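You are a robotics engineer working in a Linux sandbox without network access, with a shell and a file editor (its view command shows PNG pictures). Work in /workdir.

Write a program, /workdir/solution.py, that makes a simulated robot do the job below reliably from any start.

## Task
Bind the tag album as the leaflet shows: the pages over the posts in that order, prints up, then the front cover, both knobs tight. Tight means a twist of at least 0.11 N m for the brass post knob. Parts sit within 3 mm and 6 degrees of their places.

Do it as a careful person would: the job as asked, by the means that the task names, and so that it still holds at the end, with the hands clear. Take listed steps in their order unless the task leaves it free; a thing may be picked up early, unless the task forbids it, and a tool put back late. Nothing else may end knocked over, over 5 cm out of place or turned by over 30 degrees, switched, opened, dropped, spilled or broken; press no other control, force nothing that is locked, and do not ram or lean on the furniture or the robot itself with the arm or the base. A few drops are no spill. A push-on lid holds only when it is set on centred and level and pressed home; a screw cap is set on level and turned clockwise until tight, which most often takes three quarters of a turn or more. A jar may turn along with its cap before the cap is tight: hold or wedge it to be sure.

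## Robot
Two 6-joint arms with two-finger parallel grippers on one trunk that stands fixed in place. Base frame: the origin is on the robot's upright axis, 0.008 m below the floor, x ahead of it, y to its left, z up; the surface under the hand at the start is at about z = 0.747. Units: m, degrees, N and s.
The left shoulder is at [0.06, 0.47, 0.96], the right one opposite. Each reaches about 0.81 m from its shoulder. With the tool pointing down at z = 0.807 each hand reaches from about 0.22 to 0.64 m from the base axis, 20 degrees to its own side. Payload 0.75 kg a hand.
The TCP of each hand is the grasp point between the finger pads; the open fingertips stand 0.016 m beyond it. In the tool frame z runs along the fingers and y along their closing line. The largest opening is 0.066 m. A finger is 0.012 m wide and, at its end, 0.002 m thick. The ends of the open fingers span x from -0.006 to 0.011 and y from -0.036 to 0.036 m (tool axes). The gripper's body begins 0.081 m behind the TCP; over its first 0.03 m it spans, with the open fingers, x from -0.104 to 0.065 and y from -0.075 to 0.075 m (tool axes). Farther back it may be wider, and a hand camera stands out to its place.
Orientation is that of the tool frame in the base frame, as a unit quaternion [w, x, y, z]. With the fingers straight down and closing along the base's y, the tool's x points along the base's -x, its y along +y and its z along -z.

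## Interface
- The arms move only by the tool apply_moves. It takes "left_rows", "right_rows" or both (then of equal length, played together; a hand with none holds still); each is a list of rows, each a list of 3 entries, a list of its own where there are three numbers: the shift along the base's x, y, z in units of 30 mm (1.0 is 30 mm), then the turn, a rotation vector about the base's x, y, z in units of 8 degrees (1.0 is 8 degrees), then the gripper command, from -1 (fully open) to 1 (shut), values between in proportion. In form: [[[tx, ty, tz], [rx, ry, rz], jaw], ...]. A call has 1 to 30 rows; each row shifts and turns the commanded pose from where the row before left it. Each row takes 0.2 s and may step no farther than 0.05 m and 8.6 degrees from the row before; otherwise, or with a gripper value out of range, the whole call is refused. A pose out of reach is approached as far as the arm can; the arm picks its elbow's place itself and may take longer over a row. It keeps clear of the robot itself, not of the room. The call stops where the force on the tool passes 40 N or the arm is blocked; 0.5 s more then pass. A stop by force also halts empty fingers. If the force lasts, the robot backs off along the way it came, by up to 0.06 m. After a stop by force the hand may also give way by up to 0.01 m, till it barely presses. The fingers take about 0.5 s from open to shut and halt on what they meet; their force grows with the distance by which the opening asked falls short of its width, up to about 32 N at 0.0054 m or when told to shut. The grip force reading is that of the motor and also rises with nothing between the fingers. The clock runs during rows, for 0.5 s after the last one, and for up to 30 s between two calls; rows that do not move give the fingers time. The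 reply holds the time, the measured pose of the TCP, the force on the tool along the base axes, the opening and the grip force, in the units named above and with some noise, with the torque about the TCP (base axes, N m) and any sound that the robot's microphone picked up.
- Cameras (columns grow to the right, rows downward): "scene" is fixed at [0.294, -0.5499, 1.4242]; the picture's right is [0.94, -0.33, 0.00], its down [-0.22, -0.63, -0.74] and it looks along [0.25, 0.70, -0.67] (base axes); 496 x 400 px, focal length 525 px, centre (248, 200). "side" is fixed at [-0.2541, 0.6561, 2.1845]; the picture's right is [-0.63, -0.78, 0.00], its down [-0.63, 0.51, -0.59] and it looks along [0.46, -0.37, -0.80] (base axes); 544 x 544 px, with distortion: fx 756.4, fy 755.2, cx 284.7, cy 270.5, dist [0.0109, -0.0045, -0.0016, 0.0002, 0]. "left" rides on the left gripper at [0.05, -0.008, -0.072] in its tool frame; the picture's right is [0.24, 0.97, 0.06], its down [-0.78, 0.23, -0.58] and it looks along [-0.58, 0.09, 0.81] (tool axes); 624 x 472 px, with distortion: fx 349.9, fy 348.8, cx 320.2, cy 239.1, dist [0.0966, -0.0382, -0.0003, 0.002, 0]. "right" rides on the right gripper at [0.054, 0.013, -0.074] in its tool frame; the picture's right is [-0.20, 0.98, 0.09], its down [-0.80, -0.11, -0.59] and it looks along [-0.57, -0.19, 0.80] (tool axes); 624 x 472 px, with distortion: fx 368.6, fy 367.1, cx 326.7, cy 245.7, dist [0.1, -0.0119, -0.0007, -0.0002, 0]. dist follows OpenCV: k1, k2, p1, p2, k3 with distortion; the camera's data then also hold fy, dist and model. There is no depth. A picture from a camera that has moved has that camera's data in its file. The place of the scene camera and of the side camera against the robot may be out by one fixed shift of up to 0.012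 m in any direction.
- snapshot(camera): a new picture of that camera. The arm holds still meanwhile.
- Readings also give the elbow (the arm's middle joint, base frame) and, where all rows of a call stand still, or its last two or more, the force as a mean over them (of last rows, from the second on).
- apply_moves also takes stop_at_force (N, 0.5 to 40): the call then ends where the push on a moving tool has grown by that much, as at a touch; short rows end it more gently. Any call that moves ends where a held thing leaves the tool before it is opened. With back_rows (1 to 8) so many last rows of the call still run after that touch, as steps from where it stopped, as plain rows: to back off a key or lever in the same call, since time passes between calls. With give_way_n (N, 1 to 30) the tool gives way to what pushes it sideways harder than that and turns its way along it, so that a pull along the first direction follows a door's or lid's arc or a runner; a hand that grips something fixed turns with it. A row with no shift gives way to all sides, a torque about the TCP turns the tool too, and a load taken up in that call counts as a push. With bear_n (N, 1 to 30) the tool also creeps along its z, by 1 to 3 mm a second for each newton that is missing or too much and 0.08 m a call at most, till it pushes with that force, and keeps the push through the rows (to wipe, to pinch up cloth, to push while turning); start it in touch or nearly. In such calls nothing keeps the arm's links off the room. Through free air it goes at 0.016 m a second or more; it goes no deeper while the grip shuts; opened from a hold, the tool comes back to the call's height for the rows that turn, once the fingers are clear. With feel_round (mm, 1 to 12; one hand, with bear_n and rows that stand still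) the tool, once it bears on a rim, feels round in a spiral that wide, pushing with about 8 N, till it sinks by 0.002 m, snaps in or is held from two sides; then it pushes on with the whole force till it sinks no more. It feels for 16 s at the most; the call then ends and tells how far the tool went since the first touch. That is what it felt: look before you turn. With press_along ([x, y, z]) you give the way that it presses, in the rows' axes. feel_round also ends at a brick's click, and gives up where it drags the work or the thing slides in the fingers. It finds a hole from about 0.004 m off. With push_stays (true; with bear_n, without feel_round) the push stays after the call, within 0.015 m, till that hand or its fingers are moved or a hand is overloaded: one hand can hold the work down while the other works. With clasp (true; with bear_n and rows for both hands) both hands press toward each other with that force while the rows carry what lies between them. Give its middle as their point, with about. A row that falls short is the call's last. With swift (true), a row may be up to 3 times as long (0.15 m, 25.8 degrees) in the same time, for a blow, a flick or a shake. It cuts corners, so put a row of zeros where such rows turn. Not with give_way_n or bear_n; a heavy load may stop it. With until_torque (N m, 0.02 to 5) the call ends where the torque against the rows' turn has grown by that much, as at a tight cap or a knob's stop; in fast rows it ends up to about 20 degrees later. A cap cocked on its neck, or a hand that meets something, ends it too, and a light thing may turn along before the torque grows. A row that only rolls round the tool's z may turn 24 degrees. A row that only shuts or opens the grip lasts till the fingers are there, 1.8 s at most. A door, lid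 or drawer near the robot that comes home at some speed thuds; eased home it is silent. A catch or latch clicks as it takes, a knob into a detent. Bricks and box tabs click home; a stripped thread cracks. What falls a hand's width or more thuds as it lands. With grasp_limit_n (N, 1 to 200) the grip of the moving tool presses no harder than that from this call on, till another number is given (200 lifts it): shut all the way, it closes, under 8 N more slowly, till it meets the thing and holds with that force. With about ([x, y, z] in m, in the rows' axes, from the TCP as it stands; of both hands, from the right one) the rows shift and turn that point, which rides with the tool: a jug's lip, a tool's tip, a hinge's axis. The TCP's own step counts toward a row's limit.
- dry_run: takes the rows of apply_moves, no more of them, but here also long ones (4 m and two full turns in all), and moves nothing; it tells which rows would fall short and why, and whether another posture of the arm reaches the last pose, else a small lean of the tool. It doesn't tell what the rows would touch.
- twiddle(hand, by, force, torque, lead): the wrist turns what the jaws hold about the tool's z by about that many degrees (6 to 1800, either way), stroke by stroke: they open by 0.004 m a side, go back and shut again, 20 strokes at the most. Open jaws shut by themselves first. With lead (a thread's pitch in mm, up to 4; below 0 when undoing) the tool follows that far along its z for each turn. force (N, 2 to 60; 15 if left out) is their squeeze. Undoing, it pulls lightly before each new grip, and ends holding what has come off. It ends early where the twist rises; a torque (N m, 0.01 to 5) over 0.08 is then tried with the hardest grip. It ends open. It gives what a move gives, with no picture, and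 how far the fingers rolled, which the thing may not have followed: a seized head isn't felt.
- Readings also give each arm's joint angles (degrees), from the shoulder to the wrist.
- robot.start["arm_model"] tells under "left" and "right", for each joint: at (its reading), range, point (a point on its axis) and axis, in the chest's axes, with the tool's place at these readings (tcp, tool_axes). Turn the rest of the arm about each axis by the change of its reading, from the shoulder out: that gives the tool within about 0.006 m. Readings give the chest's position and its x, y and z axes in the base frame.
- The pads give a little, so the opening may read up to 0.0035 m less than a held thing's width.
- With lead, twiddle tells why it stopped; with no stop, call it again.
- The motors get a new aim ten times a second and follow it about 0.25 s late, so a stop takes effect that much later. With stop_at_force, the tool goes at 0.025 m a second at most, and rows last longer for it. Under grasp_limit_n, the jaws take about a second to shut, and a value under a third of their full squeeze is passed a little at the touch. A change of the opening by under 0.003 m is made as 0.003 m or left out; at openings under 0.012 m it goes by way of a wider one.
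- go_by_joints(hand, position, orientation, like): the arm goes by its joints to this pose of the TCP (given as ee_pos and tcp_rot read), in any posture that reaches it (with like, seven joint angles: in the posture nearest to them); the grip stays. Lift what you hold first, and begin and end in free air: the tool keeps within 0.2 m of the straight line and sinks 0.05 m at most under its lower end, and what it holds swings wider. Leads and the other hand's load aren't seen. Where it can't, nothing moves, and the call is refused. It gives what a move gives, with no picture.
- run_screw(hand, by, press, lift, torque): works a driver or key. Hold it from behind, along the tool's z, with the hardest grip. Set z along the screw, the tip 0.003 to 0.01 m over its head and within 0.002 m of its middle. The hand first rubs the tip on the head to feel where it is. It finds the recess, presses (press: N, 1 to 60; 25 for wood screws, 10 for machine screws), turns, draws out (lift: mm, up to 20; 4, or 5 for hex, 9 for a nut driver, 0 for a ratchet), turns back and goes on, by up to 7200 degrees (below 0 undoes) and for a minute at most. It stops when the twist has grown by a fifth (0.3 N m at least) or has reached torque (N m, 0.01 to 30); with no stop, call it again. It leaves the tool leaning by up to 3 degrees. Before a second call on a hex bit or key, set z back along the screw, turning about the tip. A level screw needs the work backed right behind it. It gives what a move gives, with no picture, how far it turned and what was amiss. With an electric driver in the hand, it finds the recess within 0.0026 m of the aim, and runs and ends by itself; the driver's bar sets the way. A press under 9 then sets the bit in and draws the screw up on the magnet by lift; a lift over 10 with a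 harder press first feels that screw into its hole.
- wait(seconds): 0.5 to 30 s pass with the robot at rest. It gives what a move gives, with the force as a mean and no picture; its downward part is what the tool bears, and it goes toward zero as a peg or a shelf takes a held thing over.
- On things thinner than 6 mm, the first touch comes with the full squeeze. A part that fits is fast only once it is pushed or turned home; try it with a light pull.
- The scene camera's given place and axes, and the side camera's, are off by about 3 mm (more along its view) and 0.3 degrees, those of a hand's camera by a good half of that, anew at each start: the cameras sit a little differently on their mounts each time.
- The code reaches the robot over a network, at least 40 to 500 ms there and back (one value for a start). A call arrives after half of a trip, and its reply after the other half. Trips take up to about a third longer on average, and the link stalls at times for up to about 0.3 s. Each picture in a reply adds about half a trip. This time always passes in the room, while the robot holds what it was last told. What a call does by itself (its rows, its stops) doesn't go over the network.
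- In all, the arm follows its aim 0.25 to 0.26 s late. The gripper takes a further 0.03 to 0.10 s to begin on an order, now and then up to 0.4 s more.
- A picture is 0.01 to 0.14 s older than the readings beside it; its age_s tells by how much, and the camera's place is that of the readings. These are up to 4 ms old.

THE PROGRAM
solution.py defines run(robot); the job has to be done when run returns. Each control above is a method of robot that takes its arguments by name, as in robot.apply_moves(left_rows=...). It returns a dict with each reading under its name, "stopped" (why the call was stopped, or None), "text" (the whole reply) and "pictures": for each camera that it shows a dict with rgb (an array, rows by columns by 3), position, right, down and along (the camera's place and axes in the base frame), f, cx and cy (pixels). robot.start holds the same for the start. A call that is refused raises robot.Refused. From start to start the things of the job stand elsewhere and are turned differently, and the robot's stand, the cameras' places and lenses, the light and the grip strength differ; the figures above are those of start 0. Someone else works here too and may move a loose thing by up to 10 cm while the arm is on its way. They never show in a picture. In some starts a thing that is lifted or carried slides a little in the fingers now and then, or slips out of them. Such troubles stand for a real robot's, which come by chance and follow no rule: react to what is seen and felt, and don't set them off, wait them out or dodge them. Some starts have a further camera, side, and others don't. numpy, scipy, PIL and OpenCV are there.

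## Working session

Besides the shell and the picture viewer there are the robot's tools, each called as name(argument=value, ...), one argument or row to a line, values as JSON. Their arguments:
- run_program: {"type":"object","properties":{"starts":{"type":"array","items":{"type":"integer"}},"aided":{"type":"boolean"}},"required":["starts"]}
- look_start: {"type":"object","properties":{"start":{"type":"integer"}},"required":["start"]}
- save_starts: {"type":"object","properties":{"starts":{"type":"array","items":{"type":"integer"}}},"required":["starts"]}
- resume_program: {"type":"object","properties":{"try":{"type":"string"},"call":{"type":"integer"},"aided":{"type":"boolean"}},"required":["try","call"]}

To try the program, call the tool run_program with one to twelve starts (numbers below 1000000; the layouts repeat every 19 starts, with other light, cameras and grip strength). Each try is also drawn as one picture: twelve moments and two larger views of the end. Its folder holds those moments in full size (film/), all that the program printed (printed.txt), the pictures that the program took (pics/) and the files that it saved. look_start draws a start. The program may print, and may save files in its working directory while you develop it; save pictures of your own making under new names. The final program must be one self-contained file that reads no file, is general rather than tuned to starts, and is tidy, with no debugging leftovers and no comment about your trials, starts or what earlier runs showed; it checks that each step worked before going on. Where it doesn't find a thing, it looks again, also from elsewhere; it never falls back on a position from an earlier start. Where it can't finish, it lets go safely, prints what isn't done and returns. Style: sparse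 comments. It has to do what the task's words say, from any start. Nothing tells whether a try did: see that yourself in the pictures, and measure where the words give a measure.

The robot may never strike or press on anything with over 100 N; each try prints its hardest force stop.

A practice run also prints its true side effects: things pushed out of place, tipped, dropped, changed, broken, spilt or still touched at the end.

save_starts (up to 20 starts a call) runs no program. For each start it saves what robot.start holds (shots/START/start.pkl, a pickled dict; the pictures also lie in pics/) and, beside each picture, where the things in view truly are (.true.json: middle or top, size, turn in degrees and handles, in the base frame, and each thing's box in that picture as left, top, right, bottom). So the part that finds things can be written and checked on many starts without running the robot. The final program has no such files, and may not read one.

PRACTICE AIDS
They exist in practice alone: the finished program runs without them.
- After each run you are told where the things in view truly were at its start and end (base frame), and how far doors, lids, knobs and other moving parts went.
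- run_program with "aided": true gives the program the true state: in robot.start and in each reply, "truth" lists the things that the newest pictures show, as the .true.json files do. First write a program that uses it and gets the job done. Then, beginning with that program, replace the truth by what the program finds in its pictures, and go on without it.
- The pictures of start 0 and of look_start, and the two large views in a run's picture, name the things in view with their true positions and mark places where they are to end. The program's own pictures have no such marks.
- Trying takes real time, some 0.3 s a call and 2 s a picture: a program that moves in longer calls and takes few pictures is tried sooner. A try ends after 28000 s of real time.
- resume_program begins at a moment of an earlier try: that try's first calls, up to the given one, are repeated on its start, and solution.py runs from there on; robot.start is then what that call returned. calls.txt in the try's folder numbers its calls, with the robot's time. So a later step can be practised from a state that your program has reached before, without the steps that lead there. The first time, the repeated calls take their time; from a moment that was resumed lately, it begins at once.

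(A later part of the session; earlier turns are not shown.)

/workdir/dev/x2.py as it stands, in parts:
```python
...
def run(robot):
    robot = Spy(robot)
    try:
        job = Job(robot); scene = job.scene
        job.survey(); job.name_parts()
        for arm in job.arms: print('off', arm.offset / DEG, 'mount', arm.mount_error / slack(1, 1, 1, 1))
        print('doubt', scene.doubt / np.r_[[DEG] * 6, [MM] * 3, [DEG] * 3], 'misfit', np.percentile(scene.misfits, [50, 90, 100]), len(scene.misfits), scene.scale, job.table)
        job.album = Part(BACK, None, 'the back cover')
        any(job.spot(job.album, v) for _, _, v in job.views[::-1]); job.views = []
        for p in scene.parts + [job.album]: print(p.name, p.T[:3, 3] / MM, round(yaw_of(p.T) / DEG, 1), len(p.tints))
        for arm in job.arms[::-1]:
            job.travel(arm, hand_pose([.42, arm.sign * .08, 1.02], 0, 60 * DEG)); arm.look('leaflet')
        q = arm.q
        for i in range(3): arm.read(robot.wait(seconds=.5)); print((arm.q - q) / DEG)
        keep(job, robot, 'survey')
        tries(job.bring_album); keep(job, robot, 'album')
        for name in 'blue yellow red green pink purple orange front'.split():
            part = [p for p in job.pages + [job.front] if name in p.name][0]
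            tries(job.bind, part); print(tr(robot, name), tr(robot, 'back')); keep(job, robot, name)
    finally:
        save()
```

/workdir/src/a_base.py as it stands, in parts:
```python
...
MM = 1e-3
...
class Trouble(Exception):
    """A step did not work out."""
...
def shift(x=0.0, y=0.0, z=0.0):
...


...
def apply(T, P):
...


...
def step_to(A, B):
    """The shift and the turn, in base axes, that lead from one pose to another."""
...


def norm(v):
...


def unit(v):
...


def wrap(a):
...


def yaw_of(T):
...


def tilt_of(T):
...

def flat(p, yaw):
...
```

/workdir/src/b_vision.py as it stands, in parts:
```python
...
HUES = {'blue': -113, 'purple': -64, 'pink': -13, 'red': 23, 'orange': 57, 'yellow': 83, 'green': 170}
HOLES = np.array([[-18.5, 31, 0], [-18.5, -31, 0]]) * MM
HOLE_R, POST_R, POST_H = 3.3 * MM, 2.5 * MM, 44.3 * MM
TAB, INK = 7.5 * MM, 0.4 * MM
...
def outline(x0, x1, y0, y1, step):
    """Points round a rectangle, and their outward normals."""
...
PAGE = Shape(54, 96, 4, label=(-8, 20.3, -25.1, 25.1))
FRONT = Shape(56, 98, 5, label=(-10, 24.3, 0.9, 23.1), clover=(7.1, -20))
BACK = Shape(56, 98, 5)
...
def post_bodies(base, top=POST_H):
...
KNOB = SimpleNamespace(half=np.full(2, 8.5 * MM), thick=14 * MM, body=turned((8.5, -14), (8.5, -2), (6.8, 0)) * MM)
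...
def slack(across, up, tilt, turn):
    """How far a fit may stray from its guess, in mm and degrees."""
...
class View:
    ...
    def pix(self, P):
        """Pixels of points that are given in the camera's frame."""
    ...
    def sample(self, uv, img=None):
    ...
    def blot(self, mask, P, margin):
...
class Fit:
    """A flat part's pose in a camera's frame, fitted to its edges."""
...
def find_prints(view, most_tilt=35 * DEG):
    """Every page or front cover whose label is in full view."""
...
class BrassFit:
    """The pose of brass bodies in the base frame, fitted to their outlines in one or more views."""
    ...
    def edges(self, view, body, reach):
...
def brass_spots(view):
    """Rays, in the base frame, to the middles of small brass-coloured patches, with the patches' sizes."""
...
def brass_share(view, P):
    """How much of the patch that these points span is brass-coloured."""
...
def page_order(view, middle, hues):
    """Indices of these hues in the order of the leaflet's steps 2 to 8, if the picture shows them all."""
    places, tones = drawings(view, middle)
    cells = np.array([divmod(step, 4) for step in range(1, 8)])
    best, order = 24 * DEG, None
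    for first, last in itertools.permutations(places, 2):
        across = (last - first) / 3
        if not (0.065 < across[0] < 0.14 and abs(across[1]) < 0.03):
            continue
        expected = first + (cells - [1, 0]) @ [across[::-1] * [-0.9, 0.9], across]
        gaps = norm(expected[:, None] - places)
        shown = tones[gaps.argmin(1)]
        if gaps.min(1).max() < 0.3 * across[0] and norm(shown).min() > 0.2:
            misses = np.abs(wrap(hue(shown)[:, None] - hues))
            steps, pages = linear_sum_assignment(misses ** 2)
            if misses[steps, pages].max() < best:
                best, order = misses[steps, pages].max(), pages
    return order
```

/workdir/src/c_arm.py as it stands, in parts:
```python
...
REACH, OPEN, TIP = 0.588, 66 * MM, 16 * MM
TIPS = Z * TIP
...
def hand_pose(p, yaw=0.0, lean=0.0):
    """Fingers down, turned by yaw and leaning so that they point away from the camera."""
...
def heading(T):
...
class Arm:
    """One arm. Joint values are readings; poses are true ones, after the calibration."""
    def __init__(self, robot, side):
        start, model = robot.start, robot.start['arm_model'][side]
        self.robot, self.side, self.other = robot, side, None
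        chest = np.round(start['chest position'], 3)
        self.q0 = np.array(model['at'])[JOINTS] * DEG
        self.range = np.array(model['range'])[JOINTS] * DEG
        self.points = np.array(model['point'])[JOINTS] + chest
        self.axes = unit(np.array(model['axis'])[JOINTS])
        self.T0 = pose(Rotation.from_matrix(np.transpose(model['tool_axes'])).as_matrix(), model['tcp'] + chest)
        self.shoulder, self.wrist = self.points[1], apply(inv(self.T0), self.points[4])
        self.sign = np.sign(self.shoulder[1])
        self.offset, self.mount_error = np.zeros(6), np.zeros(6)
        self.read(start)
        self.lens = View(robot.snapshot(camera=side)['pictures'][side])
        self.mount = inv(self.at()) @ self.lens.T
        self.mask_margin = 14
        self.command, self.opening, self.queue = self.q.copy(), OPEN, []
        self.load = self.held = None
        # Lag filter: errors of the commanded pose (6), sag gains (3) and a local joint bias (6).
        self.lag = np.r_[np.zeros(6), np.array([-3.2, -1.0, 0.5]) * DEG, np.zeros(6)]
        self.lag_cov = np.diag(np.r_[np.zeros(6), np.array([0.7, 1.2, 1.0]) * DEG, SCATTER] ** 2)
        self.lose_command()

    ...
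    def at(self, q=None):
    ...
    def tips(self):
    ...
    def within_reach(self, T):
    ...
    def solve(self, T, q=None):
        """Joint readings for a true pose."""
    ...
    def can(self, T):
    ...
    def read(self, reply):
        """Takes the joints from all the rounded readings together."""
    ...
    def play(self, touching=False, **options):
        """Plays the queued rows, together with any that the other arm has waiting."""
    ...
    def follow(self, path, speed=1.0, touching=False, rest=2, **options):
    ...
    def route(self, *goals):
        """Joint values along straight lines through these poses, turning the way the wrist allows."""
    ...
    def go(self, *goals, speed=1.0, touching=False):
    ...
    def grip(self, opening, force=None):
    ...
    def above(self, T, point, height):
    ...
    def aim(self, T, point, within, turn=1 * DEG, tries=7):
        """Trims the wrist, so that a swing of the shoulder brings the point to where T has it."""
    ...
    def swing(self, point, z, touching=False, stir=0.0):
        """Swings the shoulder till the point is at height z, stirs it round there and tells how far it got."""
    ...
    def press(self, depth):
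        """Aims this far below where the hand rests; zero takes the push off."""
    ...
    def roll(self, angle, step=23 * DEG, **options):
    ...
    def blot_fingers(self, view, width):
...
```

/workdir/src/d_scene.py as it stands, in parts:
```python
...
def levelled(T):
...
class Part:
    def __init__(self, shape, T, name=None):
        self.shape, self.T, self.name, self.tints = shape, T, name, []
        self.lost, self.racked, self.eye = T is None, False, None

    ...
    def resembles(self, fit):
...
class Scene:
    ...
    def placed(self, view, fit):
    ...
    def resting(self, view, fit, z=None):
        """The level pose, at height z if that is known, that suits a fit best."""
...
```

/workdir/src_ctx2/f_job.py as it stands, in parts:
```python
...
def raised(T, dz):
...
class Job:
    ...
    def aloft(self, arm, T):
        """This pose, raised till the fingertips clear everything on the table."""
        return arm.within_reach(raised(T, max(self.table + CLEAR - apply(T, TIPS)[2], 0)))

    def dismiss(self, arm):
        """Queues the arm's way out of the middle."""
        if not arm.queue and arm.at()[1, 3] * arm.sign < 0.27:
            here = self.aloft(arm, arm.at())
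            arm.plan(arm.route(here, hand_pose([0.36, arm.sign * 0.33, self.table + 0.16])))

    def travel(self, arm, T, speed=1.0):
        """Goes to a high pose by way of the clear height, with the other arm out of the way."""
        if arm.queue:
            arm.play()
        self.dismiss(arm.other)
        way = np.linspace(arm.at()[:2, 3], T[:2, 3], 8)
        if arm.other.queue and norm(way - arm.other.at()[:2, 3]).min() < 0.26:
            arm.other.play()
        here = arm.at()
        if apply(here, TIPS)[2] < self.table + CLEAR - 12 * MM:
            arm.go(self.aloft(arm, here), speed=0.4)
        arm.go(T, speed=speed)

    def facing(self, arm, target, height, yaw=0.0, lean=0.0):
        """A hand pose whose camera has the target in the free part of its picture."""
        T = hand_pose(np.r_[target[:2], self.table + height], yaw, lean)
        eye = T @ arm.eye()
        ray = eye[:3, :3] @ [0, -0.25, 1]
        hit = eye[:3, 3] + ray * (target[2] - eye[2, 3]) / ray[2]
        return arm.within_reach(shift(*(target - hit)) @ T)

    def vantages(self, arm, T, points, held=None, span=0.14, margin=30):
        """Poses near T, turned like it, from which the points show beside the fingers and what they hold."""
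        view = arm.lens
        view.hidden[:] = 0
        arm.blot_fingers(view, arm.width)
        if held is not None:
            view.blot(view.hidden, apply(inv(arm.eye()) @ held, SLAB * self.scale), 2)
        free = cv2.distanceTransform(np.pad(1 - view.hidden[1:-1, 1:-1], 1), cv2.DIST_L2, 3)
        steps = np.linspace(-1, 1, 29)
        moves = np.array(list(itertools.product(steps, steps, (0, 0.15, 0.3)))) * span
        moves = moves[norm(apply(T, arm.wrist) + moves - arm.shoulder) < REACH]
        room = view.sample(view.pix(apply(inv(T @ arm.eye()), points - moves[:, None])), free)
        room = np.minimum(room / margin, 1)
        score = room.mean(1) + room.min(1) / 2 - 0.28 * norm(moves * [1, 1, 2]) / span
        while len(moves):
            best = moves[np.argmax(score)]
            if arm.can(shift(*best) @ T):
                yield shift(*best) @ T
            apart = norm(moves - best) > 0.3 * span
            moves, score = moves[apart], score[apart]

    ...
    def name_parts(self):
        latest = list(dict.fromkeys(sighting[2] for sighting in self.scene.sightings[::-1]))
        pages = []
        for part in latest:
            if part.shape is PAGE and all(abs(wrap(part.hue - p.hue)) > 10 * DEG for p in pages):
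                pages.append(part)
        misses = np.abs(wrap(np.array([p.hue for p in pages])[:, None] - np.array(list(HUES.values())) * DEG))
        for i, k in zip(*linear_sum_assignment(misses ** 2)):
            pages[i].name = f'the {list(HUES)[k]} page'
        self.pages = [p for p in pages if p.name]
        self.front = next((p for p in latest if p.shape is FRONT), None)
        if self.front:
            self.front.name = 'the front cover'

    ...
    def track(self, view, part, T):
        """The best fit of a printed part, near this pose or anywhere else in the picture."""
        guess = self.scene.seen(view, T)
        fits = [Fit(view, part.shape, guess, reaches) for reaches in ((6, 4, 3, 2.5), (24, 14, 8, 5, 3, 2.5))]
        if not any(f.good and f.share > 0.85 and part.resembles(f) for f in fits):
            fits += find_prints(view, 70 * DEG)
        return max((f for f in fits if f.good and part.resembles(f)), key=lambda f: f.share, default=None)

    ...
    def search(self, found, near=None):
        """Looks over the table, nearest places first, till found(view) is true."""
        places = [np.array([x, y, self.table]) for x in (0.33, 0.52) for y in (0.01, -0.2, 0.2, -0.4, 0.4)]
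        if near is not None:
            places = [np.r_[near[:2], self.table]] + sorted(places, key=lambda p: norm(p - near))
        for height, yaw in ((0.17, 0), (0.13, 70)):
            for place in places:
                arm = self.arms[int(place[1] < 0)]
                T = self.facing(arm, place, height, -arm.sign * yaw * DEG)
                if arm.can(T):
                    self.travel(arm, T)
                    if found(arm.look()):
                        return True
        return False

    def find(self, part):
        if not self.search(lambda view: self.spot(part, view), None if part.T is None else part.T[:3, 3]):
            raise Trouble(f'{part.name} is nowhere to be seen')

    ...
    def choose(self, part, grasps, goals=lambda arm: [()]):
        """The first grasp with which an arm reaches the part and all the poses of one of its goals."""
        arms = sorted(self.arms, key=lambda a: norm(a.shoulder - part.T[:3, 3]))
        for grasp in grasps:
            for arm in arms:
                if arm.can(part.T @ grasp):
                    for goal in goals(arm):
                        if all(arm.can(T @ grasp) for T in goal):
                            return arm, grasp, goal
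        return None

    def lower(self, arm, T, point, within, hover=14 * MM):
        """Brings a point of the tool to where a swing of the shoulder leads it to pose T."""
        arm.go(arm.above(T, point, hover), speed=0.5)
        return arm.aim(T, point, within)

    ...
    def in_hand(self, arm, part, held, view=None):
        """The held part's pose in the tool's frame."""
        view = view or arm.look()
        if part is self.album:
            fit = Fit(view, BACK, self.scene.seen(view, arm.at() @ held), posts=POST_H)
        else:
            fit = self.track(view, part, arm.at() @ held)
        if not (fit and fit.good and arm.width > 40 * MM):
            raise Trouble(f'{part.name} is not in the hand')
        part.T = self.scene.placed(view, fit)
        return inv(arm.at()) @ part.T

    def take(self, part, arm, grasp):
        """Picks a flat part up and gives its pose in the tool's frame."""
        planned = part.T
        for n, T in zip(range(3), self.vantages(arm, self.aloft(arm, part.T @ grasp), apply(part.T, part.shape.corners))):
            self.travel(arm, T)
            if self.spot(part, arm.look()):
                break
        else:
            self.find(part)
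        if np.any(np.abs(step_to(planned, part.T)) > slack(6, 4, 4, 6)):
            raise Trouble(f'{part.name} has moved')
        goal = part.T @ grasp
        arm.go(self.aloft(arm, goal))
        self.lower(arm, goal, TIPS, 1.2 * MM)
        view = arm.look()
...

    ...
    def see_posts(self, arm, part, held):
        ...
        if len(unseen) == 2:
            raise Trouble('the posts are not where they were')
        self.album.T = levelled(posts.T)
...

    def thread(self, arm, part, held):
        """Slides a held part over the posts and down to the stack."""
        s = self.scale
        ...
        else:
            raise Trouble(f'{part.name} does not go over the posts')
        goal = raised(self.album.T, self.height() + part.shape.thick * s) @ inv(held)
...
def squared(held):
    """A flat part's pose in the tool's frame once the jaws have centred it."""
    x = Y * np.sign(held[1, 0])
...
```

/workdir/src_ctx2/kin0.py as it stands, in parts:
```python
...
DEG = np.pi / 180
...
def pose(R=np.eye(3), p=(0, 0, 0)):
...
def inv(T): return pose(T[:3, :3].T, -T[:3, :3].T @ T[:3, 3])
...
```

View /workdir/v/a.png

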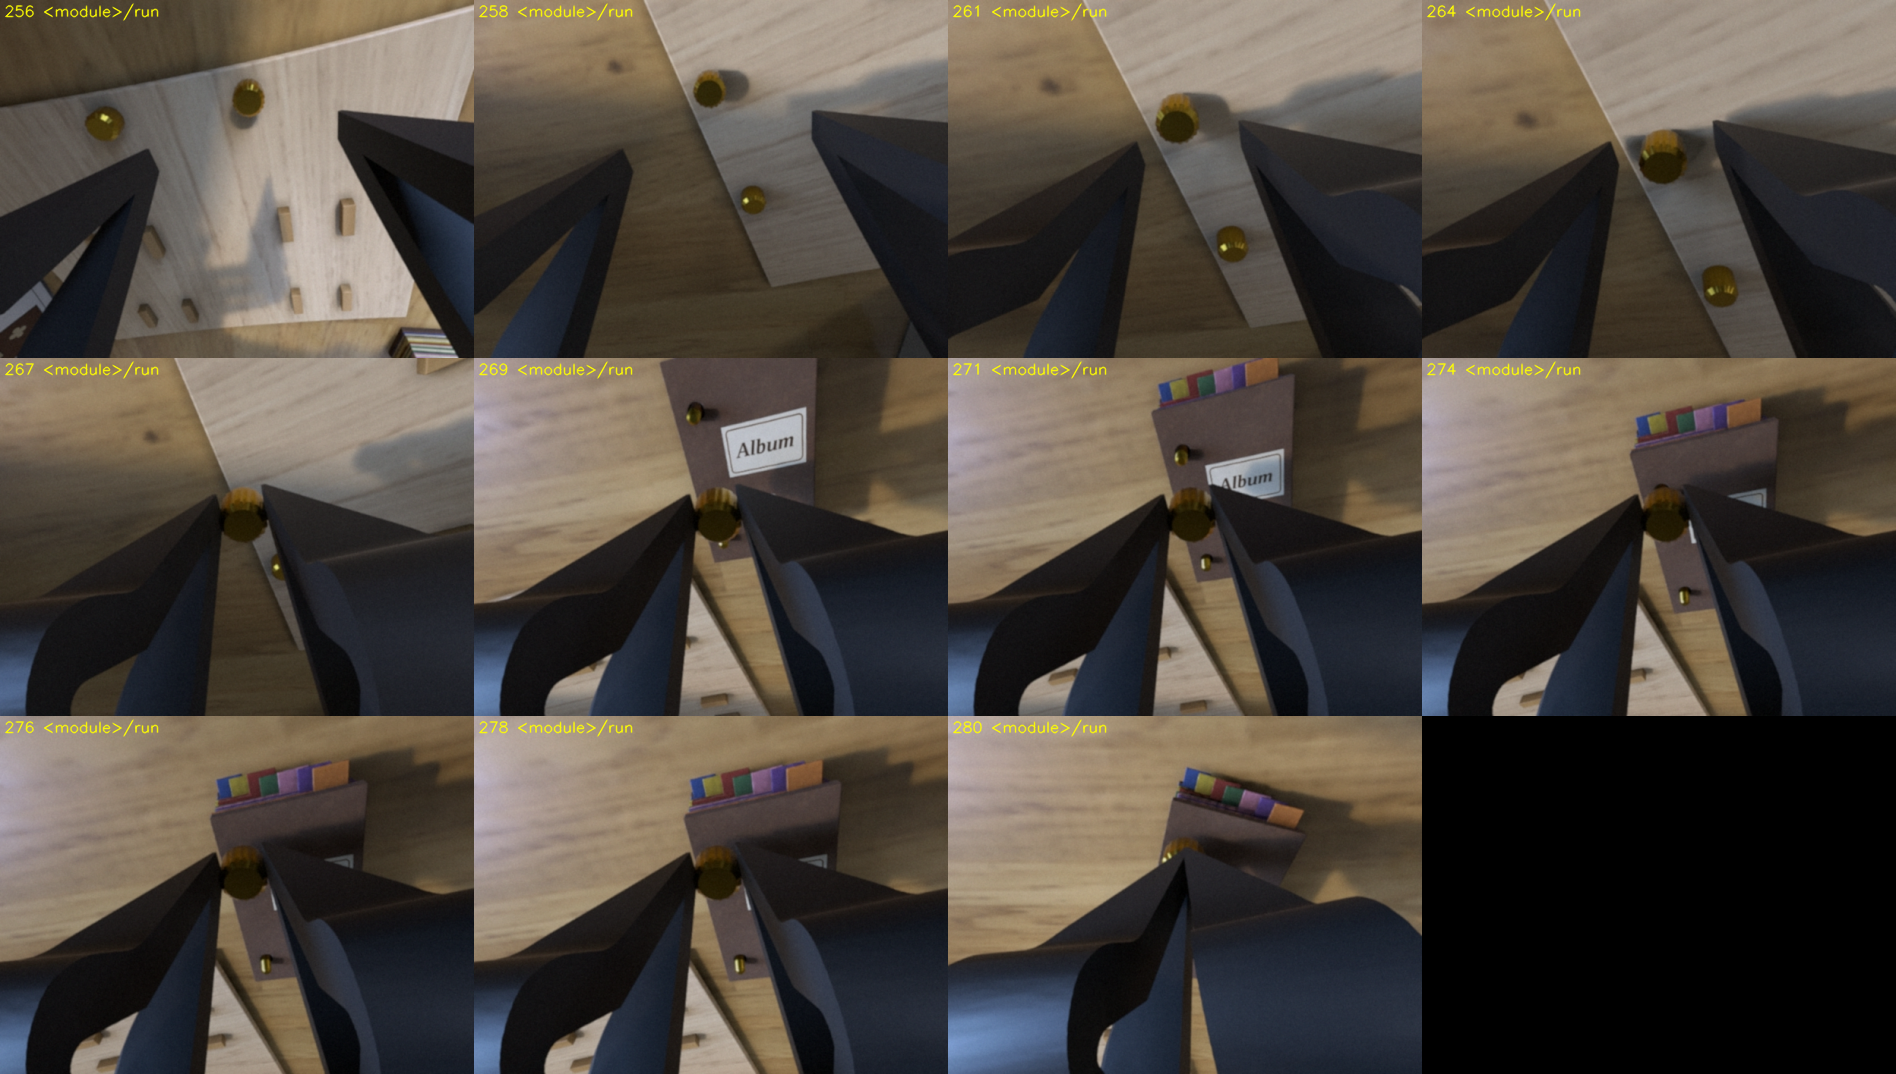

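```bash
cd /workdir && mkdir -p old && mv src/e1.py src/e2.py src/e3.py src/kin0.py old/ && cp src/f_job.py old/f_job_ctx3.py && rm src/f_job.py
sed -i 's/best, order = 24 \* DEG, None/best, order = 40 * DEG, None/' src/b_vision.py
python3 - <<'E'
import re
p='/workdir/src/d_scene.py'; s=open(p).read()
s=s.replace("self.lost, self.racked, self.eye = T is None, False, None","self.lost, self.seen_from, self.snags = T is None, None, []")
open(p,'w').write(s)
p='/workdir/src/c_arm.py'; s=open(p).read()
s=s.replace("        self.load = self.held = None\n","        self.load, self.held, self.levels = None, None, []\n")
open(p,'w').write(s)
E
cat > src/e_bench.py <<'E'


# ---------------------------------------------------------------- moving about and finding things

RACK, CLEAR = 19 * MM, 72 * MM
BOTH = [0, 1]


def strays(A, B, limits):
    return bool(np.any(np.abs(step_to(A, B)) > limits))


class Bench:
    """The arms, and what they have seen of the things on the table."""

    def __init__(self, robot):
        self.arms = left, right = [Arm(robot, 'left'), Arm(robot, 'right')]
        left.other, right.other = right, left
        self.scene = Scene(self.arms)
        self.table = 0.75
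        self.album, self.knob = Part(BACK, None, 'the back cover'), Part(KNOB, None, 'a knob')
        self.pages, self.front, self.stack = [], None, []

    @property
    def scale(self):
        return self.scene.scale

    def height(self):
        """Height of the stack's top face over the back cover's."""
        return max(sum(part.shape.thick + INK for part in self.stack) - INK, 0) * self.scale

    def posts(self, which=BOTH):
        return [post_bodies(self.height() / self.scale)[k] * self.scale for k in which]

    def post_points(self, which, *heights):
        return np.vstack([apply(self.album.T, HOLES[which] * self.scale + Z * z) for z in heights])

    def others(self, part):
        things = [self.album, self.knob, self.front, *self.pages]
        return [p for p in things if p is not part and not p.lost and p not in self.stack]

    def nearest_arms(self, T):
        return sorted(self.arms, key=lambda arm: norm(arm.shoulder - T[:3, 3]))

    def aloft(self, arm, T):
        """This pose, raised till the fingertips clear everything on the table."""
        return arm.within_reach(raised(T, max(self.table + CLEAR - apply(T, TIPS)[2], 0)))

    def rise(self, arm, speed=0.4):
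        if arm.tips()[2] < self.table + CLEAR - 8 * MM:
            arm.go(self.aloft(arm, arm.at()), speed=speed)

    def dismiss(self, arm):
        """Queues the arm's way out of the middle."""
        if not arm.queue and arm.at()[1, 3] * arm.sign < 0.27:
            here = self.aloft(arm, arm.at())
            arm.plan(arm.route(here, hand_pose([0.36, arm.sign * 0.33, self.table + 0.16])))

    def travel(self, arm, T, speed=1.0):
        """Goes to a high pose by way of the clear height, with the other arm out of the way."""
        if arm.queue:
            arm.play()
        self.dismiss(arm.other)
        way = np.linspace(arm.at()[:2, 3], T[:2, 3], 8)
        if arm.other.queue and norm(way - arm.other.at()[:2, 3]).min() < 0.26:
            arm.other.play()
        self.rise(arm)
        arm.go(T, speed=speed)

    def facing(self, arm, target, height, yaw=0.0, lean=0.0):
        """A hand pose whose camera has the target in the free part of its picture."""
        T = hand_pose(np.r_[target[:2], self.table + height], yaw, lean)
        eye = T @ arm.eye()
        ray = eye[:3, :3] @ [0, -0.25, 1]
        hit = eye[:3, 3] + ray * (target[2] - eye[2, 3]) / ray[2]
        return arm.within_reach(shift(*(target - hit)) @ T)

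    def vantages(self, arm, T, points, span=0.14, margin=30):
        """Poses near T, turned like it, from which the points show beside the fingers and what they hold."""
        view = arm.lens
        view.hidden[:] = 0
        arm.blot_fingers(view, arm.width if arm.load else arm.opening)
        if arm.load:
            view.blot(view.hidden, apply(inv(arm.eye()) @ arm.held, arm.load.shape.body * self.scale), 2)
        free = cv2.distanceTransform(np.pad(1 - view.hidden[1:-1, 1:-1], 1), cv2.DIST_L2, 3)
        steps = np.linspace(-1, 1, 29)
        moves = np.array(list(itertools.product(steps, steps, (0, 0.15, 0.3)))) * span
        moves = moves[norm(apply(T, arm.wrist) + moves - arm.shoulder) < REACH]
        if not len(moves):
            return
        room = view.sample(view.pix(apply(inv(T @ arm.eye()), points - moves[:, None])), free)
        room = np.minimum(room / margin, 1)
        score = room.mean(1) + room.min(1) / 2 - 0.28 * norm(moves * [1, 1, 2]) / span
        while len(moves):
            best = moves[np.argmax(score)]
            if arm.can(shift(*best) @ T):
                yield shift(*best) @ T
            apart = norm(moves - best) > 0.3 * span
            moves, score = moves[apart], score[apart]

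    def search(self, found, near):
        """Looks over the table, nearest places first, till found(view) is true."""
        places = [np.array([x, y, self.table]) for x in (0.31, 0.53) for y in (0.01, -0.2, 0.2, -0.4, 0.4)]
        places = [np.r_[near[:2], self.table]] + sorted(places, key=lambda p: norm(p[:2] - near[:2]))
        for height, yaw in ((0.17, 0), (0.13, 70)):
            for place in places:
                arm = self.arms[int(place[1] < 0)]
                T = self.facing(arm, place, height, -arm.sign * yaw * DEG)
                T[0, 3] = max(T[0, 3], 0.27)
                if arm.can(arm.within_reach(T)):
                    arm.opening = OPEN
                    self.travel(arm, arm.within_reach(T))
                    if found(arm.look()):
                        return True
        return False

    # ------------------------------------------------------------ the first look round

    def note(self, view):
        """Adds a picture to the calibration; tells whether all printed parts are known by now."""
        self.scene.note(view.arm, view, find_prints(view))
        latest = list(dict.fromkeys(sighting[2] for sighting in self.scene.sightings[::-1]))
        if latest:
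            self.table = np.median([p.T[2, 3] for p in latest]) - RACK
        self.front = next((p for p in latest if p.shape is FRONT), None)
        self.pages = []
        for part in latest:
            if part.shape is PAGE and all(abs(wrap(part.hue - p.hue)) > 10 * DEG for p in self.pages):
                self.pages.append(part)
        return self.front is not None and len(self.pages) >= len(HUES)

    def survey(self):
        """Finds the parts and calibrates both arms on them."""
        rounds = ((0.23, 0, 0), (0.13, 0, 28), (0.11, 0, -18), (0.1, -75, 0), (0.1, 0, 0), (0.1, 80, 0), (0.1, 160, 0))
        for height, yaw, lean in rounds:
            for arm in self.arms:
                mine = [p.T[:3, 3] for p in self.scene.parts if p.T[1, 3] * arm.sign > 0]
                focus = np.mean(mine, 0) if mine else np.array([0.5, 0.2 * arm.sign, self.table])
                focus[:2] = min(focus[0], 0.52), arm.sign * max(arm.sign * focus[1], 0.18)
                arm.plan(arm.route(self.facing(arm, focus, height, -arm.sign * yaw * DEG, lean * DEG)))
            self.arms[0].play()
            for arm in self.arms:
                self.note(arm.look())
        for arm in self.arms:
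            arm.mask_margin = 5
            for y, height, yaw in ((0.04, 0.17, 0), (0.02, 0.12, 45)):
                self.travel(arm, hand_pose([0.42, arm.sign * y, self.table + height], -arm.sign * yaw * DEG))
                view = arm.look()
                complete = self.note(view)
                self.spot(self.album, view)
        if not (complete or self.search(self.note, arm.tips())):
            raise Trouble('some pages or the front cover are nowhere to be seen')
        misses = wrap(np.array([p.hue for p in self.pages])[:, None] - np.array(list(HUES.values())) * DEG)
        for i, k in zip(*linear_sum_assignment(misses ** 2)):
            self.pages[i].name = f'the {list(HUES)[k]} page'
        self.pages, self.front.name = [p for p in self.pages if p.name], 'the front cover'

    def read_leaflet(self):
        """Sorts the pages as the leaflet behind the parts shows them."""
        self.find(self.album)
        for (x, height), aside in itertools.product(((0.42, 0.25), (0.34, 0.32)), (0, -0.12, 0.12)):
            middle = np.array([0.82, self.album.T[1, 3] + aside, self.table + 0.155])
            arm = self.arms[int(middle[1] < 0)]
            place, angles = [x, arm.sign * max(abs(middle[1]), 0.1), self.table + height], np.array([0, 45 * DEG])
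            for _ in range(3):
                eye = hand_pose(place, *angles) @ arm.eye()
                for sign, ray in ((1, unit(middle - eye[:3, 3])), (-1, unit(eye[:3, :3] @ [0, -0.38, 1]))):
                    angles += sign * np.array([np.arctan2(ray[1], ray[0]), np.arcsin(ray[2])])
            self.travel(arm, hand_pose(place, *angles))
            order = page_order(arm.look(), middle, np.array([p.hue for p in self.pages]))
            if order is not None:
                self.pages = [self.pages[k] for k in order]
                return
        raise Trouble('the leaflet cannot be read')

    # ------------------------------------------------------------ keeping track of things

    def track(self, view, part, T):
        """The best fit of a printed part, near this pose or anywhere else in the picture."""
        guess = self.scene.seen(view, T)
        posts = POST_H - self.height() / self.scale if part in self.stack else 0
        fits = [Fit(view, part.shape, guess, reaches, posts) for reaches in ((6, 4, 3, 2.5), (24, 14, 8, 5, 3, 2.5))]
        if not any(f.good and f.share > 0.85 and part.resembles(f) for f in fits):
            fits += find_prints(view, 70 * DEG)
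        return max((f for f in fits if f.good and part.resembles(f)), key=lambda f: f.share, default=None)

    def spot_print(self, view, part, T):
        fit = self.track(view, part, T)
        T = fit and self.scene.placed(view, fit)
        return self.scene.resting(view, fit) if fit and tilt_of(T) < 3 * DEG else T

    def album_guesses(self, view):
        if self.album.T is not None:
            yield levelled(self.album.T)
        s, eye = self.scale, view.T[:3, 3]
        z = self.table + BACK.thick * s
        spots = [eye + ray * (z + POST_H * s / 2 - eye[2]) / ray[2] for ray, _ in brass_spots(view) if ray[2] < -0.3]
        for a, b in itertools.permutations(spots, 2):
            if abs(norm(a - b) - norm(HOLES[0] - HOLES[1]) * s) < 9 * MM:
                yield flat(np.r_[(a + b)[:2] / 2, z], np.arctan2(b[0] - a[0], a[1] - b[1])) @ shift(-HOLES[0, 0] * s)

    def spot_album(self, view):
        if self.stack:
            T = self.spot_print(view, self.stack[-1], raised(self.album.T, self.height()))
            return None if T is None else raised(levelled(T), -self.height())
        for guess in itertools.islice(self.album_guesses(view), 40):
            posts = BrassFit([view], self.posts(), guess, slack(10, 2, 0.1, 10))
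            if posts.good:
                fit = Fit(view, BACK, self.scene.seen(view, posts.T), (8, 5, 3, 2.5), POST_H, slack(3, 3, 0.5, 3))
                if fit.good:
                    return self.scene.resting(view, fit)
        return None

    def loose_knobs(self, view):
        """Middles of the knobs in a picture, at the distances that their sizes suggest."""
        s, eye, body = self.scale, view.T[:3, 3], (KNOB.body + Z * KNOB.thick / 2) * self.scale
        tabs = np.array(list(itertools.product(PAGE.half[0] * np.array([-s, s]),
                                               (PAGE.half[1] + np.array([0, TAB])) * s, (0, self.height()))))
        for P in (tabs, *(h * s + Z * (self.height() + KNOB.thick * s / 2) + body for h in HOLES)):
            view.blot(view.hidden, apply(inv(view.T) @ self.album.T, P), 3)
        for ray, size in brass_spots(view):
            if ray[2] < -0.3:
                depths = (self.table + np.array([50, 7]) * MM - eye[2]) / ray[2]
                depth = 17 * MM * s / size ** 0.5
                if 0.7 * depths[0] < depth < 1.5 * depths[1]:
                    fit = BrassFit([view], [body], shift(*eye + ray * np.clip(depth, *depths)), slack(20, 20, 0.1, 0.1))
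                    if fit.good and fit.hits[0] >= 22 and brass_share(view, apply(fit.T, body)) > 0.6:
                        if -12 * MM < fit.T[2, 3] - self.table < 60 * MM:
                            yield fit.T[:3, 3]

    def spot_knob(self, view):
        """The nearest loose knob; its height comes from crossing this line of sight with the one before."""
        knob, eye, half = self.knob, view.T[:3, 3], KNOB.thick * self.scale / 2
        last = knob.T[:3, 3] - Z * half
        middle = min(self.loose_knobs(view), key=lambda p: norm(np.cross(unit(p - eye), last - eye)), default=None)
        if middle is None:
            return None
        ray = unit(middle - eye)
        if not knob.lost:
            before = unit(last - knob.seen_from)
            across = np.cross(ray, before)
            if norm(across) > 0.3:
                along, back, gap = np.linalg.solve(np.c_[ray, before, unit(across)], last - eye)
                if abs(gap) < 4 * MM and abs(back) < 40 * MM:
                    middle = eye + ray * along
            elif norm(np.cross(ray, last - eye)) < 8 * MM:
                middle = eye + ray * (last[2] - eye[2]) / ray[2]
        knob.seen_from = eye
        return shift(*middle + Z * half)

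    def spot(self, part, view):
        """Updates a part's pose from a picture; tells whether it shows there."""
        if part is self.album:
            T = self.spot_album(view)
        else:
            T = self.spot_knob(view) if part is self.knob else self.spot_print(view, part, part.T)
        if T is not None:
            part.T, part.lost = T, False
        return T is not None

    def find(self, part):
        near = self.front.T if part.T is None else part.T
        if part.lost and not self.search(lambda view: self.spot(part, view), near[:3, 3]):
            raise Trouble(f'{part.name} is nowhere to be seen')

    def inspect(self, arm, part, hand):
        """Looks at a part from near this hand pose, and again from elsewhere if it doesn't show."""
        top = raised(part.T, self.height() * (part is self.album))
        corners = apply(top, outline(*np.outer(part.shape.half * self.scale, [-1, 1]).ravel(), 1)[0])
        for T in itertools.islice(self.vantages(arm, self.aloft(arm, hand), corners), 3):
            self.travel(arm, T)
            view = arm.look()
            if self.spot(part, view):
                return view
        part.lost = True
        raise Trouble(f'{part.name} is not where it was')
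E
cat > src/f_hands.py <<'E'


# ---------------------------------------------------------------- taking and putting down

FIRM, HARDEST = 16, 200
NARROW = 36 * MM


def squared(held):
    """A flat part's pose in the tool's frame once the jaws have centred it."""
    x = Y * np.sign(held[1, 0])
    y = unit(np.cross(held[:3, 2], x))
    return pose(np.c_[x, y, np.cross(x, y)], held[:3, 3] * [1, 0, 1])


def tips_at(p, yaw=0.0, lean=0.0):
    return hand_pose(p, yaw, lean) @ shift(z=-TIP)


class Hands(Bench):
    def grasps(self, part, any_way=False):
        """Hand poses in a part's frame, the easiest first. Flat parts are taken by their long edges."""
        depth = part.shape.thick * self.scale
        if part is self.knob:
            for lean, yaw in itertools.product(range(0, 47 if any_way else 1, 3), sorted(range(-165, 181, 15), key=abs)):
                yield tips_at(Z * (3.5 * MM + 0.05 * MM * lean - depth), yaw * DEG, lean * DEG)
            return
        offsets, skews = ((0, 18, -18, 33), (0, -7, 7, -13, 13)) if any_way else ((0,), (0,))
        options = itertools.product(range(0, 47 if any_way else 13, 2), offsets, skews, (-1, 1))
        for lean, offset, skew, side in sorted(options, key=lambda o: o[0] + 0.2 * abs(o[1]) + 0.3 * abs(o[2])):
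            yield tips_at([0, -side * offset * MM, -depth], (90 * side + skew) * DEG, lean * DEG)

    def opening(self, part):
        return NARROW if part is self.knob else OPEN

    def has_room(self, part, hand):
        """Whether the open fingers keep clear of the other things."""
        if any(norm(apply(hand, TIPS) - snag) < 10 * MM for snag in part.snags):
            return False
        half = self.opening(part) / 2
        ends = [(x, side * (half + y), TIP) for x in (-5 * MM, 5 * MM) for y in (-4 * MM, 2 * MM) for side in (-1, 1)]
        for other in self.others(part):
            P = apply(inv(other.T) @ hand, ends) / self.scale
            top = POST_H if other is self.album else -1.5 * MM
            if np.any(np.all(np.abs(P[:, :2]) < other.shape.half, 1) & (P[:, 2] < top)):
                return False
        return True

    def choose(self, part, goals, any_way=False):
        """The first grasp with which an arm reaches the part and all the poses of one of its goals."""
        if tilt_of(part.T) < 22 * DEG:
            for grasp, arm in itertools.product(self.grasps(part, any_way), self.nearest_arms(part.T)):
                if arm.can(part.T @ grasp) and self.has_room(part, part.T @ grasp):
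                    for goal in goals(arm):
                        if all(arm.can(T @ grasp) for T in goal):
                            return arm, grasp, goal
        return None

    def lower(self, arm, T, point, within, hover):
        """Brings a point of the tool to where a swing of the shoulder leads it to pose T."""
        arm.go(arm.above(T, point, hover), speed=0.5)
        arm.aim(T, point, within)

    def sink(self, arm, z, press=2 * MM):
        return any(arm.swing(TIPS, z - press, True) < z + 1.4 * MM for _ in range(3))

    def in_hand(self, arm, view):
        """Measures the held part's pose in the tool's frame."""
        part, T, up = arm.load, arm.at() @ arm.held, 0
        if arm.width < 1.4 * part.shape.half[0] * self.scale:
            raise Trouble(f'{part.name} is not in the hand')
        if part is self.knob:
            fit = BrassFit([view], [KNOB.body * self.scale], T, slack(3, 0.1, 0.1, 0.1), (8, 5, 3, 3))
            part.T = fit.T
        else:
            if part is not self.album:
                fit = self.track(view, part, T)
            elif self.stack:
                up = self.height()
                fit = self.track(view, self.stack[-1], T @ shift(z=up))
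            else:
                fit = Fit(view, BACK, self.scene.seen(view, T), posts=POST_H)
            if not (fit and fit.good):
                return False
            part.T = self.scene.placed(view, fit) @ shift(z=-up)
        arm.held = inv(arm.at()) @ part.T
        return True

    def take(self, arm, part, grasp):
        planned, small = part.T, part is self.knob
        arm.opening = self.opening(part)
        self.inspect(arm, part, part.T @ grasp)
        if strays(planned, part.T, slack(6, 5, 5, 6)):
            raise Trouble(f'{part.name} has moved')
        arm.go(self.aloft(arm, part.T @ grasp))
        hover = 14 * MM + self.height() * (part is self.album)
        for _ in range(3):
            aimed = part.T
            self.lower(arm, part.T @ grasp, TIPS, 0.8 * MM if small else 1.2 * MM, hover)
            if not self.spot(part, arm.look()) or strays(planned, part.T, slack(9, 6, 7, 8)):
                raise Trouble(f'{part.name} has moved')
            if not strays(aimed, part.T, slack(1.5 if small else 2.5, 4, 4, 4)):
                break
        if not self.sink(arm, apply(part.T @ grasp, TIPS)[2], 0 if small else 2 * MM):
            part.snags.append(apply(part.T @ grasp, TIPS))
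            raise Trouble(f'the fingers do not get down beside {part.name}')
        held = inv(arm.at()) @ part.T
        arm.load, arm.held = part, pose(held[:3, :3], held[:3, 3] * [1, 0, 1]) if small else squared(held)
        part.snags = []
        arm.grip(0, FIRM)
        if small:
            self.in_hand(arm, arm.look())
        self.rise(arm, 0.3)

    def let_go(self, arm):
        part, arm.load = arm.load, None
        part.T = arm.at() @ arm.held
        arm.grip(self.opening(part))

    def put(self, arm, T):
        """Sets the held part down on the table."""
        part = arm.load
        self.travel(arm, self.aloft(arm, T @ inv(arm.held)), 0.7)
        self.in_hand(arm, arm.look())
        goal = T @ inv(arm.held)
        arm.go(arm.above(goal, TIPS, 10 * MM), speed=0.4)
        self.sink(arm, max(apply(goal, TIPS)[2], self.table + 6 * MM * abs(goal[2, 0])))
        self.let_go(arm)
        part.T = flat(np.r_[part.T[:2, 3], T[2, 3]], yaw_of(part.T) * (part is not self.knob))

    def lying(self, part, places):
        """Poses of a part that lies at these places, lengthwise from the robot, the smaller turn first."""
        yaws = (0, 90, -90, 180) if part is self.knob else (90, -90)
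        yaws = sorted(np.array(yaws) * DEG, key=lambda yaw: abs(wrap(yaw - yaw_of(part.T))))
        return [flat((x, y, self.table + part.shape.thick * self.scale), yaw) for x, y in places for yaw in yaws]

    def in_the_way(self, part, place):
        half = part.shape.half[::-1] * self.scale + [12 * MM, 16 * MM]
        for other in self.others(part):
            rim = outline(*np.outer(other.shape.half * self.scale, [-1, 1]).ravel(), 5 * MM)[1]
            if np.any(np.all(np.abs(apply(other.T, rim)[:, :2] - place) < half, 1)):
                return other
        return None

    def free_places(self, arm, part):
        places = [(0.28, arm.sign * y) for y in (0.15, 0.22, 0.29, 0.36)]
        return self.lying(part, [place for place in places if not self.in_the_way(part, place)])

    def carry(self, part, places):
        """Moves a part to one of the poses that places(arm, part) gives."""
        plan = self.choose(part, lambda arm: [[T] for T in places(arm, part)], any_way=True)
        if plan is None:
            self.drag(part)
            raise Trouble(f'{part.name} cannot be taken where it lies')
        arm, grasp, (goal,) = plan
        self.take(arm, part, grasp)
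        self.put(arm, goal)

    def stroke(self, start, end, yaw):
        """Presses the fingertips on a point, and moves them from there to another."""
        for lean, arm in itertools.product(np.arange(0, 61, 10) * DEG, self.nearest_arms(shift(*start))):
            out = start - arm.shoulder
            way = np.arctan2(out[1], out[0]) if lean else yaw
            A, B = tips_at(start, way, lean), tips_at(end - Z * 4 * MM, way, lean)
            if arm.can(A) and arm.can(B):
                arm.opening = 14 * MM
                self.travel(arm, self.aloft(arm, A))
                self.lower(arm, A, TIPS, 2 * MM, 14 * MM)
                arm.swing(TIPS, start[2] - 4 * MM, True)
                arm.follow([arm.solve(shift(*p - end) @ B, arm.q) for p in np.linspace(start, end, 10)], touching=True)
                self.rise(arm)
                arm.opening = OPEN
                return
        raise Trouble('a part is out of reach')

    def drag(self, part):
        """Draws a leaning, far or hemmed-in part into the open."""
        start = part.T[:3, 3]
        nearest = min((other.T[:3, 3] for other in self.others(part)), key=lambda p: norm(p - start), default=start + X)
        way = start - nearest if norm(start - nearest) < 0.11 else -start
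        if tilt_of(part.T) > 15 * DEG:
            way = part.T[:3, 2]
        end = np.r_[start[:2] + unit(way[:2]) * 45 * MM, self.table + part.shape.thick * self.scale]
        part.T, part.lost, part.snags = flat(end, yaw_of(part.T)), True, []
        self.stroke(start, end, wrap(2 * np.arctan2(way[1], way[0])) / 2)
E
cat > src/g_job.py <<'E'


# ---------------------------------------------------------------- the job

WORK = (0.31, 0.0)
WIND = 150 * DEG
TIGHT = 0.14


class Job(Hands):
    def __init__(self, robot):
        super().__init__(robot)
        self.binder, self.idle_torques = None, []

    def attempt(self, step, *args):
        """Does a step, and after any trouble frees the hands and begins it anew."""
        trouble = None
        for _ in range(9):
            try:
                if trouble:
                    self.free_hands()
                return step(*args)
            except Trouble as error:
                trouble = error
        raise trouble

    def free_hands(self):
        for arm in self.arms:
            part = arm.load
            if part and arm.width > 8 * MM:
                for T in self.free_places(arm, part):
                    if arm.load and arm.can(T @ inv(arm.held)):
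                        self.put(arm, T)
                if arm.load:
                    self.sink(arm, self.table + RACK)
            if arm.load:
                self.let_go(arm)
                part.T, part.lost = flat(np.r_[part.T[:2, 3], self.table + 10 * MM], yaw_of(part.T)), True
                self.binder = None
            elif arm.opening < NARROW:
                arm.grip(NARROW)
            self.rise(arm)

    def over_album(self, arm):
        hands = [tips_at(self.album.T[:3, 3], yaw_of(self.album.T) + side * 90 * DEG) for side in (-1, 1)]
        return arm.within_reach(min(hands, key=lambda T: abs(heading(T))))

    def see_album(self, arm):
        """Looks at the album; its height is the median of what this arm has seen."""
        arm.opening = OPEN
        self.inspect(arm, self.album, self.over_album(arm))
        self.level_album(arm)

    def level_album(self, arm):
        arm.levels.append(self.album.T[2, 3])
        self.album.T[2, 3], self.binder = np.median(arm.levels), arm

    def at_hand(self):
        return not all(strays(T, self.album.T, slack(25, 8, 5, 20)) for T in self.lying(self.album, [WORK]))

    def bring_album(self):
        """Has the album where both arms reach it from straight above."""
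        self.find(self.album)
        if not self.at_hand():
            other = self.in_the_way(self.album, WORK)
            if other:
                self.carry(other, self.free_places)
            self.binder, self.arms[0].levels, self.arms[1].levels = None, [], []
            self.carry(self.album, lambda arm, part: self.lying(part, [WORK]))

    def fetch(self, part, seats):
        """Takes a part so that it can be set down in one of these poses on the album."""
        def goals(arm):
            return [[raised(self.album.T @ seat, dz) for dz in (-0.04, 0.015)] for seat in seats]

        self.find(part)
        if not self.choose(part, goals):
            self.carry(part, self.free_places)
        plan = self.choose(part, goals)
        if plan is None:
            raise Trouble(f'{part.name} cannot be brought to the album')
        arm, grasp, _ = plan
        if arm is not self.binder:
            self.see_album(arm)
            if not self.at_hand():
                raise Trouble('the album has moved')
        self.take(arm, part, grasp)
        return arm

    def see_posts(self, arm, seat, which):
        """Measures the posts from close by, past the part in the hand."""
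        top, views, unseen = POST_H * self.scale, [], which
        for margin in (14, 20, 30):
            over = raised(self.album.T @ seat, 13 * MM) @ inv(arm.held)
            points = self.post_points(unseen, top, top - 5 * MM)
            T = next(self.vantages(arm, over, points, margin * 3 * MM, margin), None)
            if T is None:
                raise Trouble(f'{arm.load.name} has turned in the hand')
            if norm(arm.at()[:2, 3] - T[:2, 3]) > 0.07:
                self.travel(arm, self.aloft(arm, T), 0.7)
            arm.go(T, speed=0.4)
            view = arm.look()
            if not self.in_hand(arm, view):
                continue
            view.blot(view.hidden, apply(inv(view.T) @ arm.load.T, arm.load.shape.body * self.scale), 1)
            views.append(view)
            posts = BrassFit(views, self.posts(which), self.album.T, slack(3, 0.4, 0.1, 1.5), (14, 8, 5, 3, 3))
            unseen = [k for k, hits in zip(which, posts.hits) if hits < 12 or posts.share < 0.4]
            if not unseen:
                break
        if unseen == which:
            self.binder = None
            raise Trouble('the posts are not where they were')
        self.album.T = levelled(posts.T)

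    def offer(self, arm, seat, which):
        """Brings the held part's holes over the tips of these posts; gives the holes' middle and the tips' height."""
        self.see_posts(arm, seat, which)
        tip = (HOLES[which].mean(0) + Z * POST_H) * self.scale
        entry, point = self.album.T @ seat @ inv(arm.held), apply(arm.held @ inv(seat), tip)
        z = apply(self.album.T, tip)[2]
        self.lower(arm, entry, point, 1.2 * MM, 10 * MM)
        arm.swing(point, z + 4 * MM)
        arm.aim(entry, point, 0.6 * MM)
        return point, z

    def thread(self, arm, part, seat):
        """Slides a held part over the posts and down to the stack."""
        for _ in range(4):
            point, z = self.offer(arm, seat, BOTH)
            if arm.swing(point, z - 6.5 * MM, True) > z - 4.5 * MM:
                arm.swing(point, z - 7.5 * MM, True, 1.5 * MM)
            seen = self.in_hand(arm, arm.look())
            if seen and apply(part.T, (HOLES - Z * part.shape.thick) * self.scale)[:, 2].max() < z - 3 * MM:
                break
            arm.swing(point, z + 13 * MM)
        else:
            self.binder = None
            raise Trouble(f'{part.name} does not go over the posts')
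        goal = raised(self.album.T, self.height() + part.shape.thick * self.scale) @ inv(arm.held)
        floor = self.album.T[2, 3] + self.height() + 6 * MM * abs(goal[2, 0])
        arm.go(raised(goal, max(floor - apply(goal, TIPS)[2], 0) + 3 * MM), speed=0.15, touching=True)
        self.let_go(arm)

    def on_posts(self, part):
        """Whether a part lies where the posts must pass through its holes."""
        gap = step_to(self.album.T, levelled(part.T))
        return norm(gap[:2]) < 7 * MM and abs(gap[5]) < 7 * DEG and gap[2] < (POST_H + MM) * self.scale

    def bind(self, part):
        """Lays a page or the front cover on the stack."""
        self.find(part)
        if not self.on_posts(part):
            self.bring_album()
            seat = shift(z=(POST_H + part.shape.thick) * self.scale)
            self.thread(self.fetch(part, [seat]), part, seat)
        arm = self.binder or self.nearest_arms(part.T)[0]
        self.stack.append(part)
        try:
            part.T = raised(self.album.T, self.height())
            self.inspect(arm, part, self.over_album(arm))
            if not self.on_posts(part):
                self.binder = None
                raise Trouble(f'{part.name} is not on the posts')
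            if part.T[2, 3] > self.album.T[2, 3] + self.height() + 2.5 * MM or tilt_of(part.T) > 4 * DEG:
                spine = apply(part.T, HOLES.mean(0) * 0.6)
                self.stroke(spine, np.r_[spine[:2], self.album.T[2, 3] + self.height()], heading(self.over_album(arm)))
                raise Trouble(f'{part.name} sticks on the posts')
        except Trouble:
            self.stack.pop()
            raise
        self.album.T = raised(levelled(part.T), -self.height())
        self.level_album(arm)

    def wound_back(self, arm, T):
        """This hand pose, rolled back as far as the wrist allows."""
        return arm.at(np.r_[arm.solve(T)[:5], -WIND])

    def cap(self, k):
        """Sets a knob on a post and starts its thread."""
        knob, top = self.knob, (HOLES[k] + Z * (POST_H + KNOB.thick)) * self.scale
        self.bring_album()
        self.find(knob)
        arm = self.nearest_arms(knob.T)[0]
        for yaw in (0, -100 * arm.sign):
            self.inspect(arm, knob, tips_at(knob.T[:3, 3], yaw * DEG))
        source = knob.T
        arm = self.fetch(knob, [flat(top, yaw * DEG) for yaw in (0, 90, -90)])
        held = arm.held
        seat = flat(top, yaw_of(inv(self.album.T) @ self.wound_back(arm, tips_at(apply(self.album.T, top))) @ held))
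        for _ in range(3):
            point, z = self.offer(arm, seat, [k])
            self.in_hand(arm, arm.look())
            if strays(held, arm.held, slack(1.2, 1.2, 5, 5)):
                raise Trouble('the knob has slid in the hand')
            arm.swing(point, z - 7 * MM, True)
            arm.roll(WIND - arm.q[5])
            self.idle_torques.append(arm.torque)
            if apply(arm.at(), point)[2] < z - 1.5 * MM:
                arm.press(0)
                self.let_go(arm)
                knob.T, knob.lost = source, True
                return
            arm.swing(point, z + 13 * MM)
        raise Trouble('the knob does not go on its post')

    def grip_knob(self, arm, k):
        """Takes a new grip on a knob that is on its post, with the wrist wound back."""
        def hand():
            return self.wound_back(arm, tips_at(self.post_points([k], self.height() + 6 * MM)[0]))

        arm.opening = OPEN
        if norm(arm.tips() - apply(hand(), TIPS)) < 10 * MM:
            arm.swing(TIPS, apply(hand(), TIPS)[2] + 16 * MM)
            arm.roll(-WIND - arm.q[5])
        else:
            self.travel(arm, self.aloft(arm, hand()))
        before = self.album.T
        if not self.spot(self.album, arm.look()):
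            self.inspect(arm, self.album, hand())
        self.level_album(arm)
        if norm(arm.tips() - apply(hand(), TIPS)) > 24 * MM:
            self.travel(arm, self.aloft(arm, hand()))
        arm.opening = NARROW
        self.lower(arm, hand(), TIPS, 0.7 * MM, 16 * MM)
        self.sink(arm, apply(hand(), TIPS)[2], 0)
        arm.grip(0, HARDEST)
        if abs(arm.width - 2 * KNOB.half[0] * self.scale) > 3.5 * MM:
            raise Trouble('the knob is not on its post')

    def tighten(self, k):
        """Runs a knob down stroke by stroke, pressing the album on the table so that it doesn't turn along."""
        self.find(self.album)
        arm = self.binder or self.nearest_arms(self.album.T)[0]
        for _ in range(16):
            self.grip_knob(arm, k)
            arm.press(9 * MM)
            twists = []
            while arm.q[5] < WIND - 10 * DEG and len(twists) < 4:
                arm.roll(8 * DEG if twists else min(44 * DEG, WIND - arm.q[5]))
                twist = arm.torque - np.median(self.idle_torques)
                if twists or twist > 0.07:
                    twists.append(twist)
                else:
                    self.idle_torques.append(arm.torque)
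            arm.roll(-1 * DEG)
            arm.press(0)
            arm.grip(NARROW)
            if len(twists) > 2 and np.mean(sorted(twists)[-2:]) > TIGHT:
                return
        raise Trouble('a knob does not get tight')

    def park(self):
        for arm in self.arms:
            self.rise(arm)
            self.dismiss(arm)
            arm.play()

    def steps(self):
        yield 'finding the parts', self.survey
        yield 'reading the leaflet', self.read_leaflet
        self.knob.T = self.front.T
        for part in [*self.pages, self.front]:
            yield f'laying {part.name}', self.bind, part
        for k, name in enumerate(('first', 'second')):
            yield f'setting the {name} knob on', self.cap, k
            yield f'tightening the {name} knob', self.tighten, k
        yield 'checking the first knob', self.tighten, 0
        yield 'clearing the hands', self.park


def run(robot):
    job = Job(robot)
    for name, *step in job.steps():
        try:
            job.attempt(*step)
        except (Trouble, robot.Refused) as trouble:
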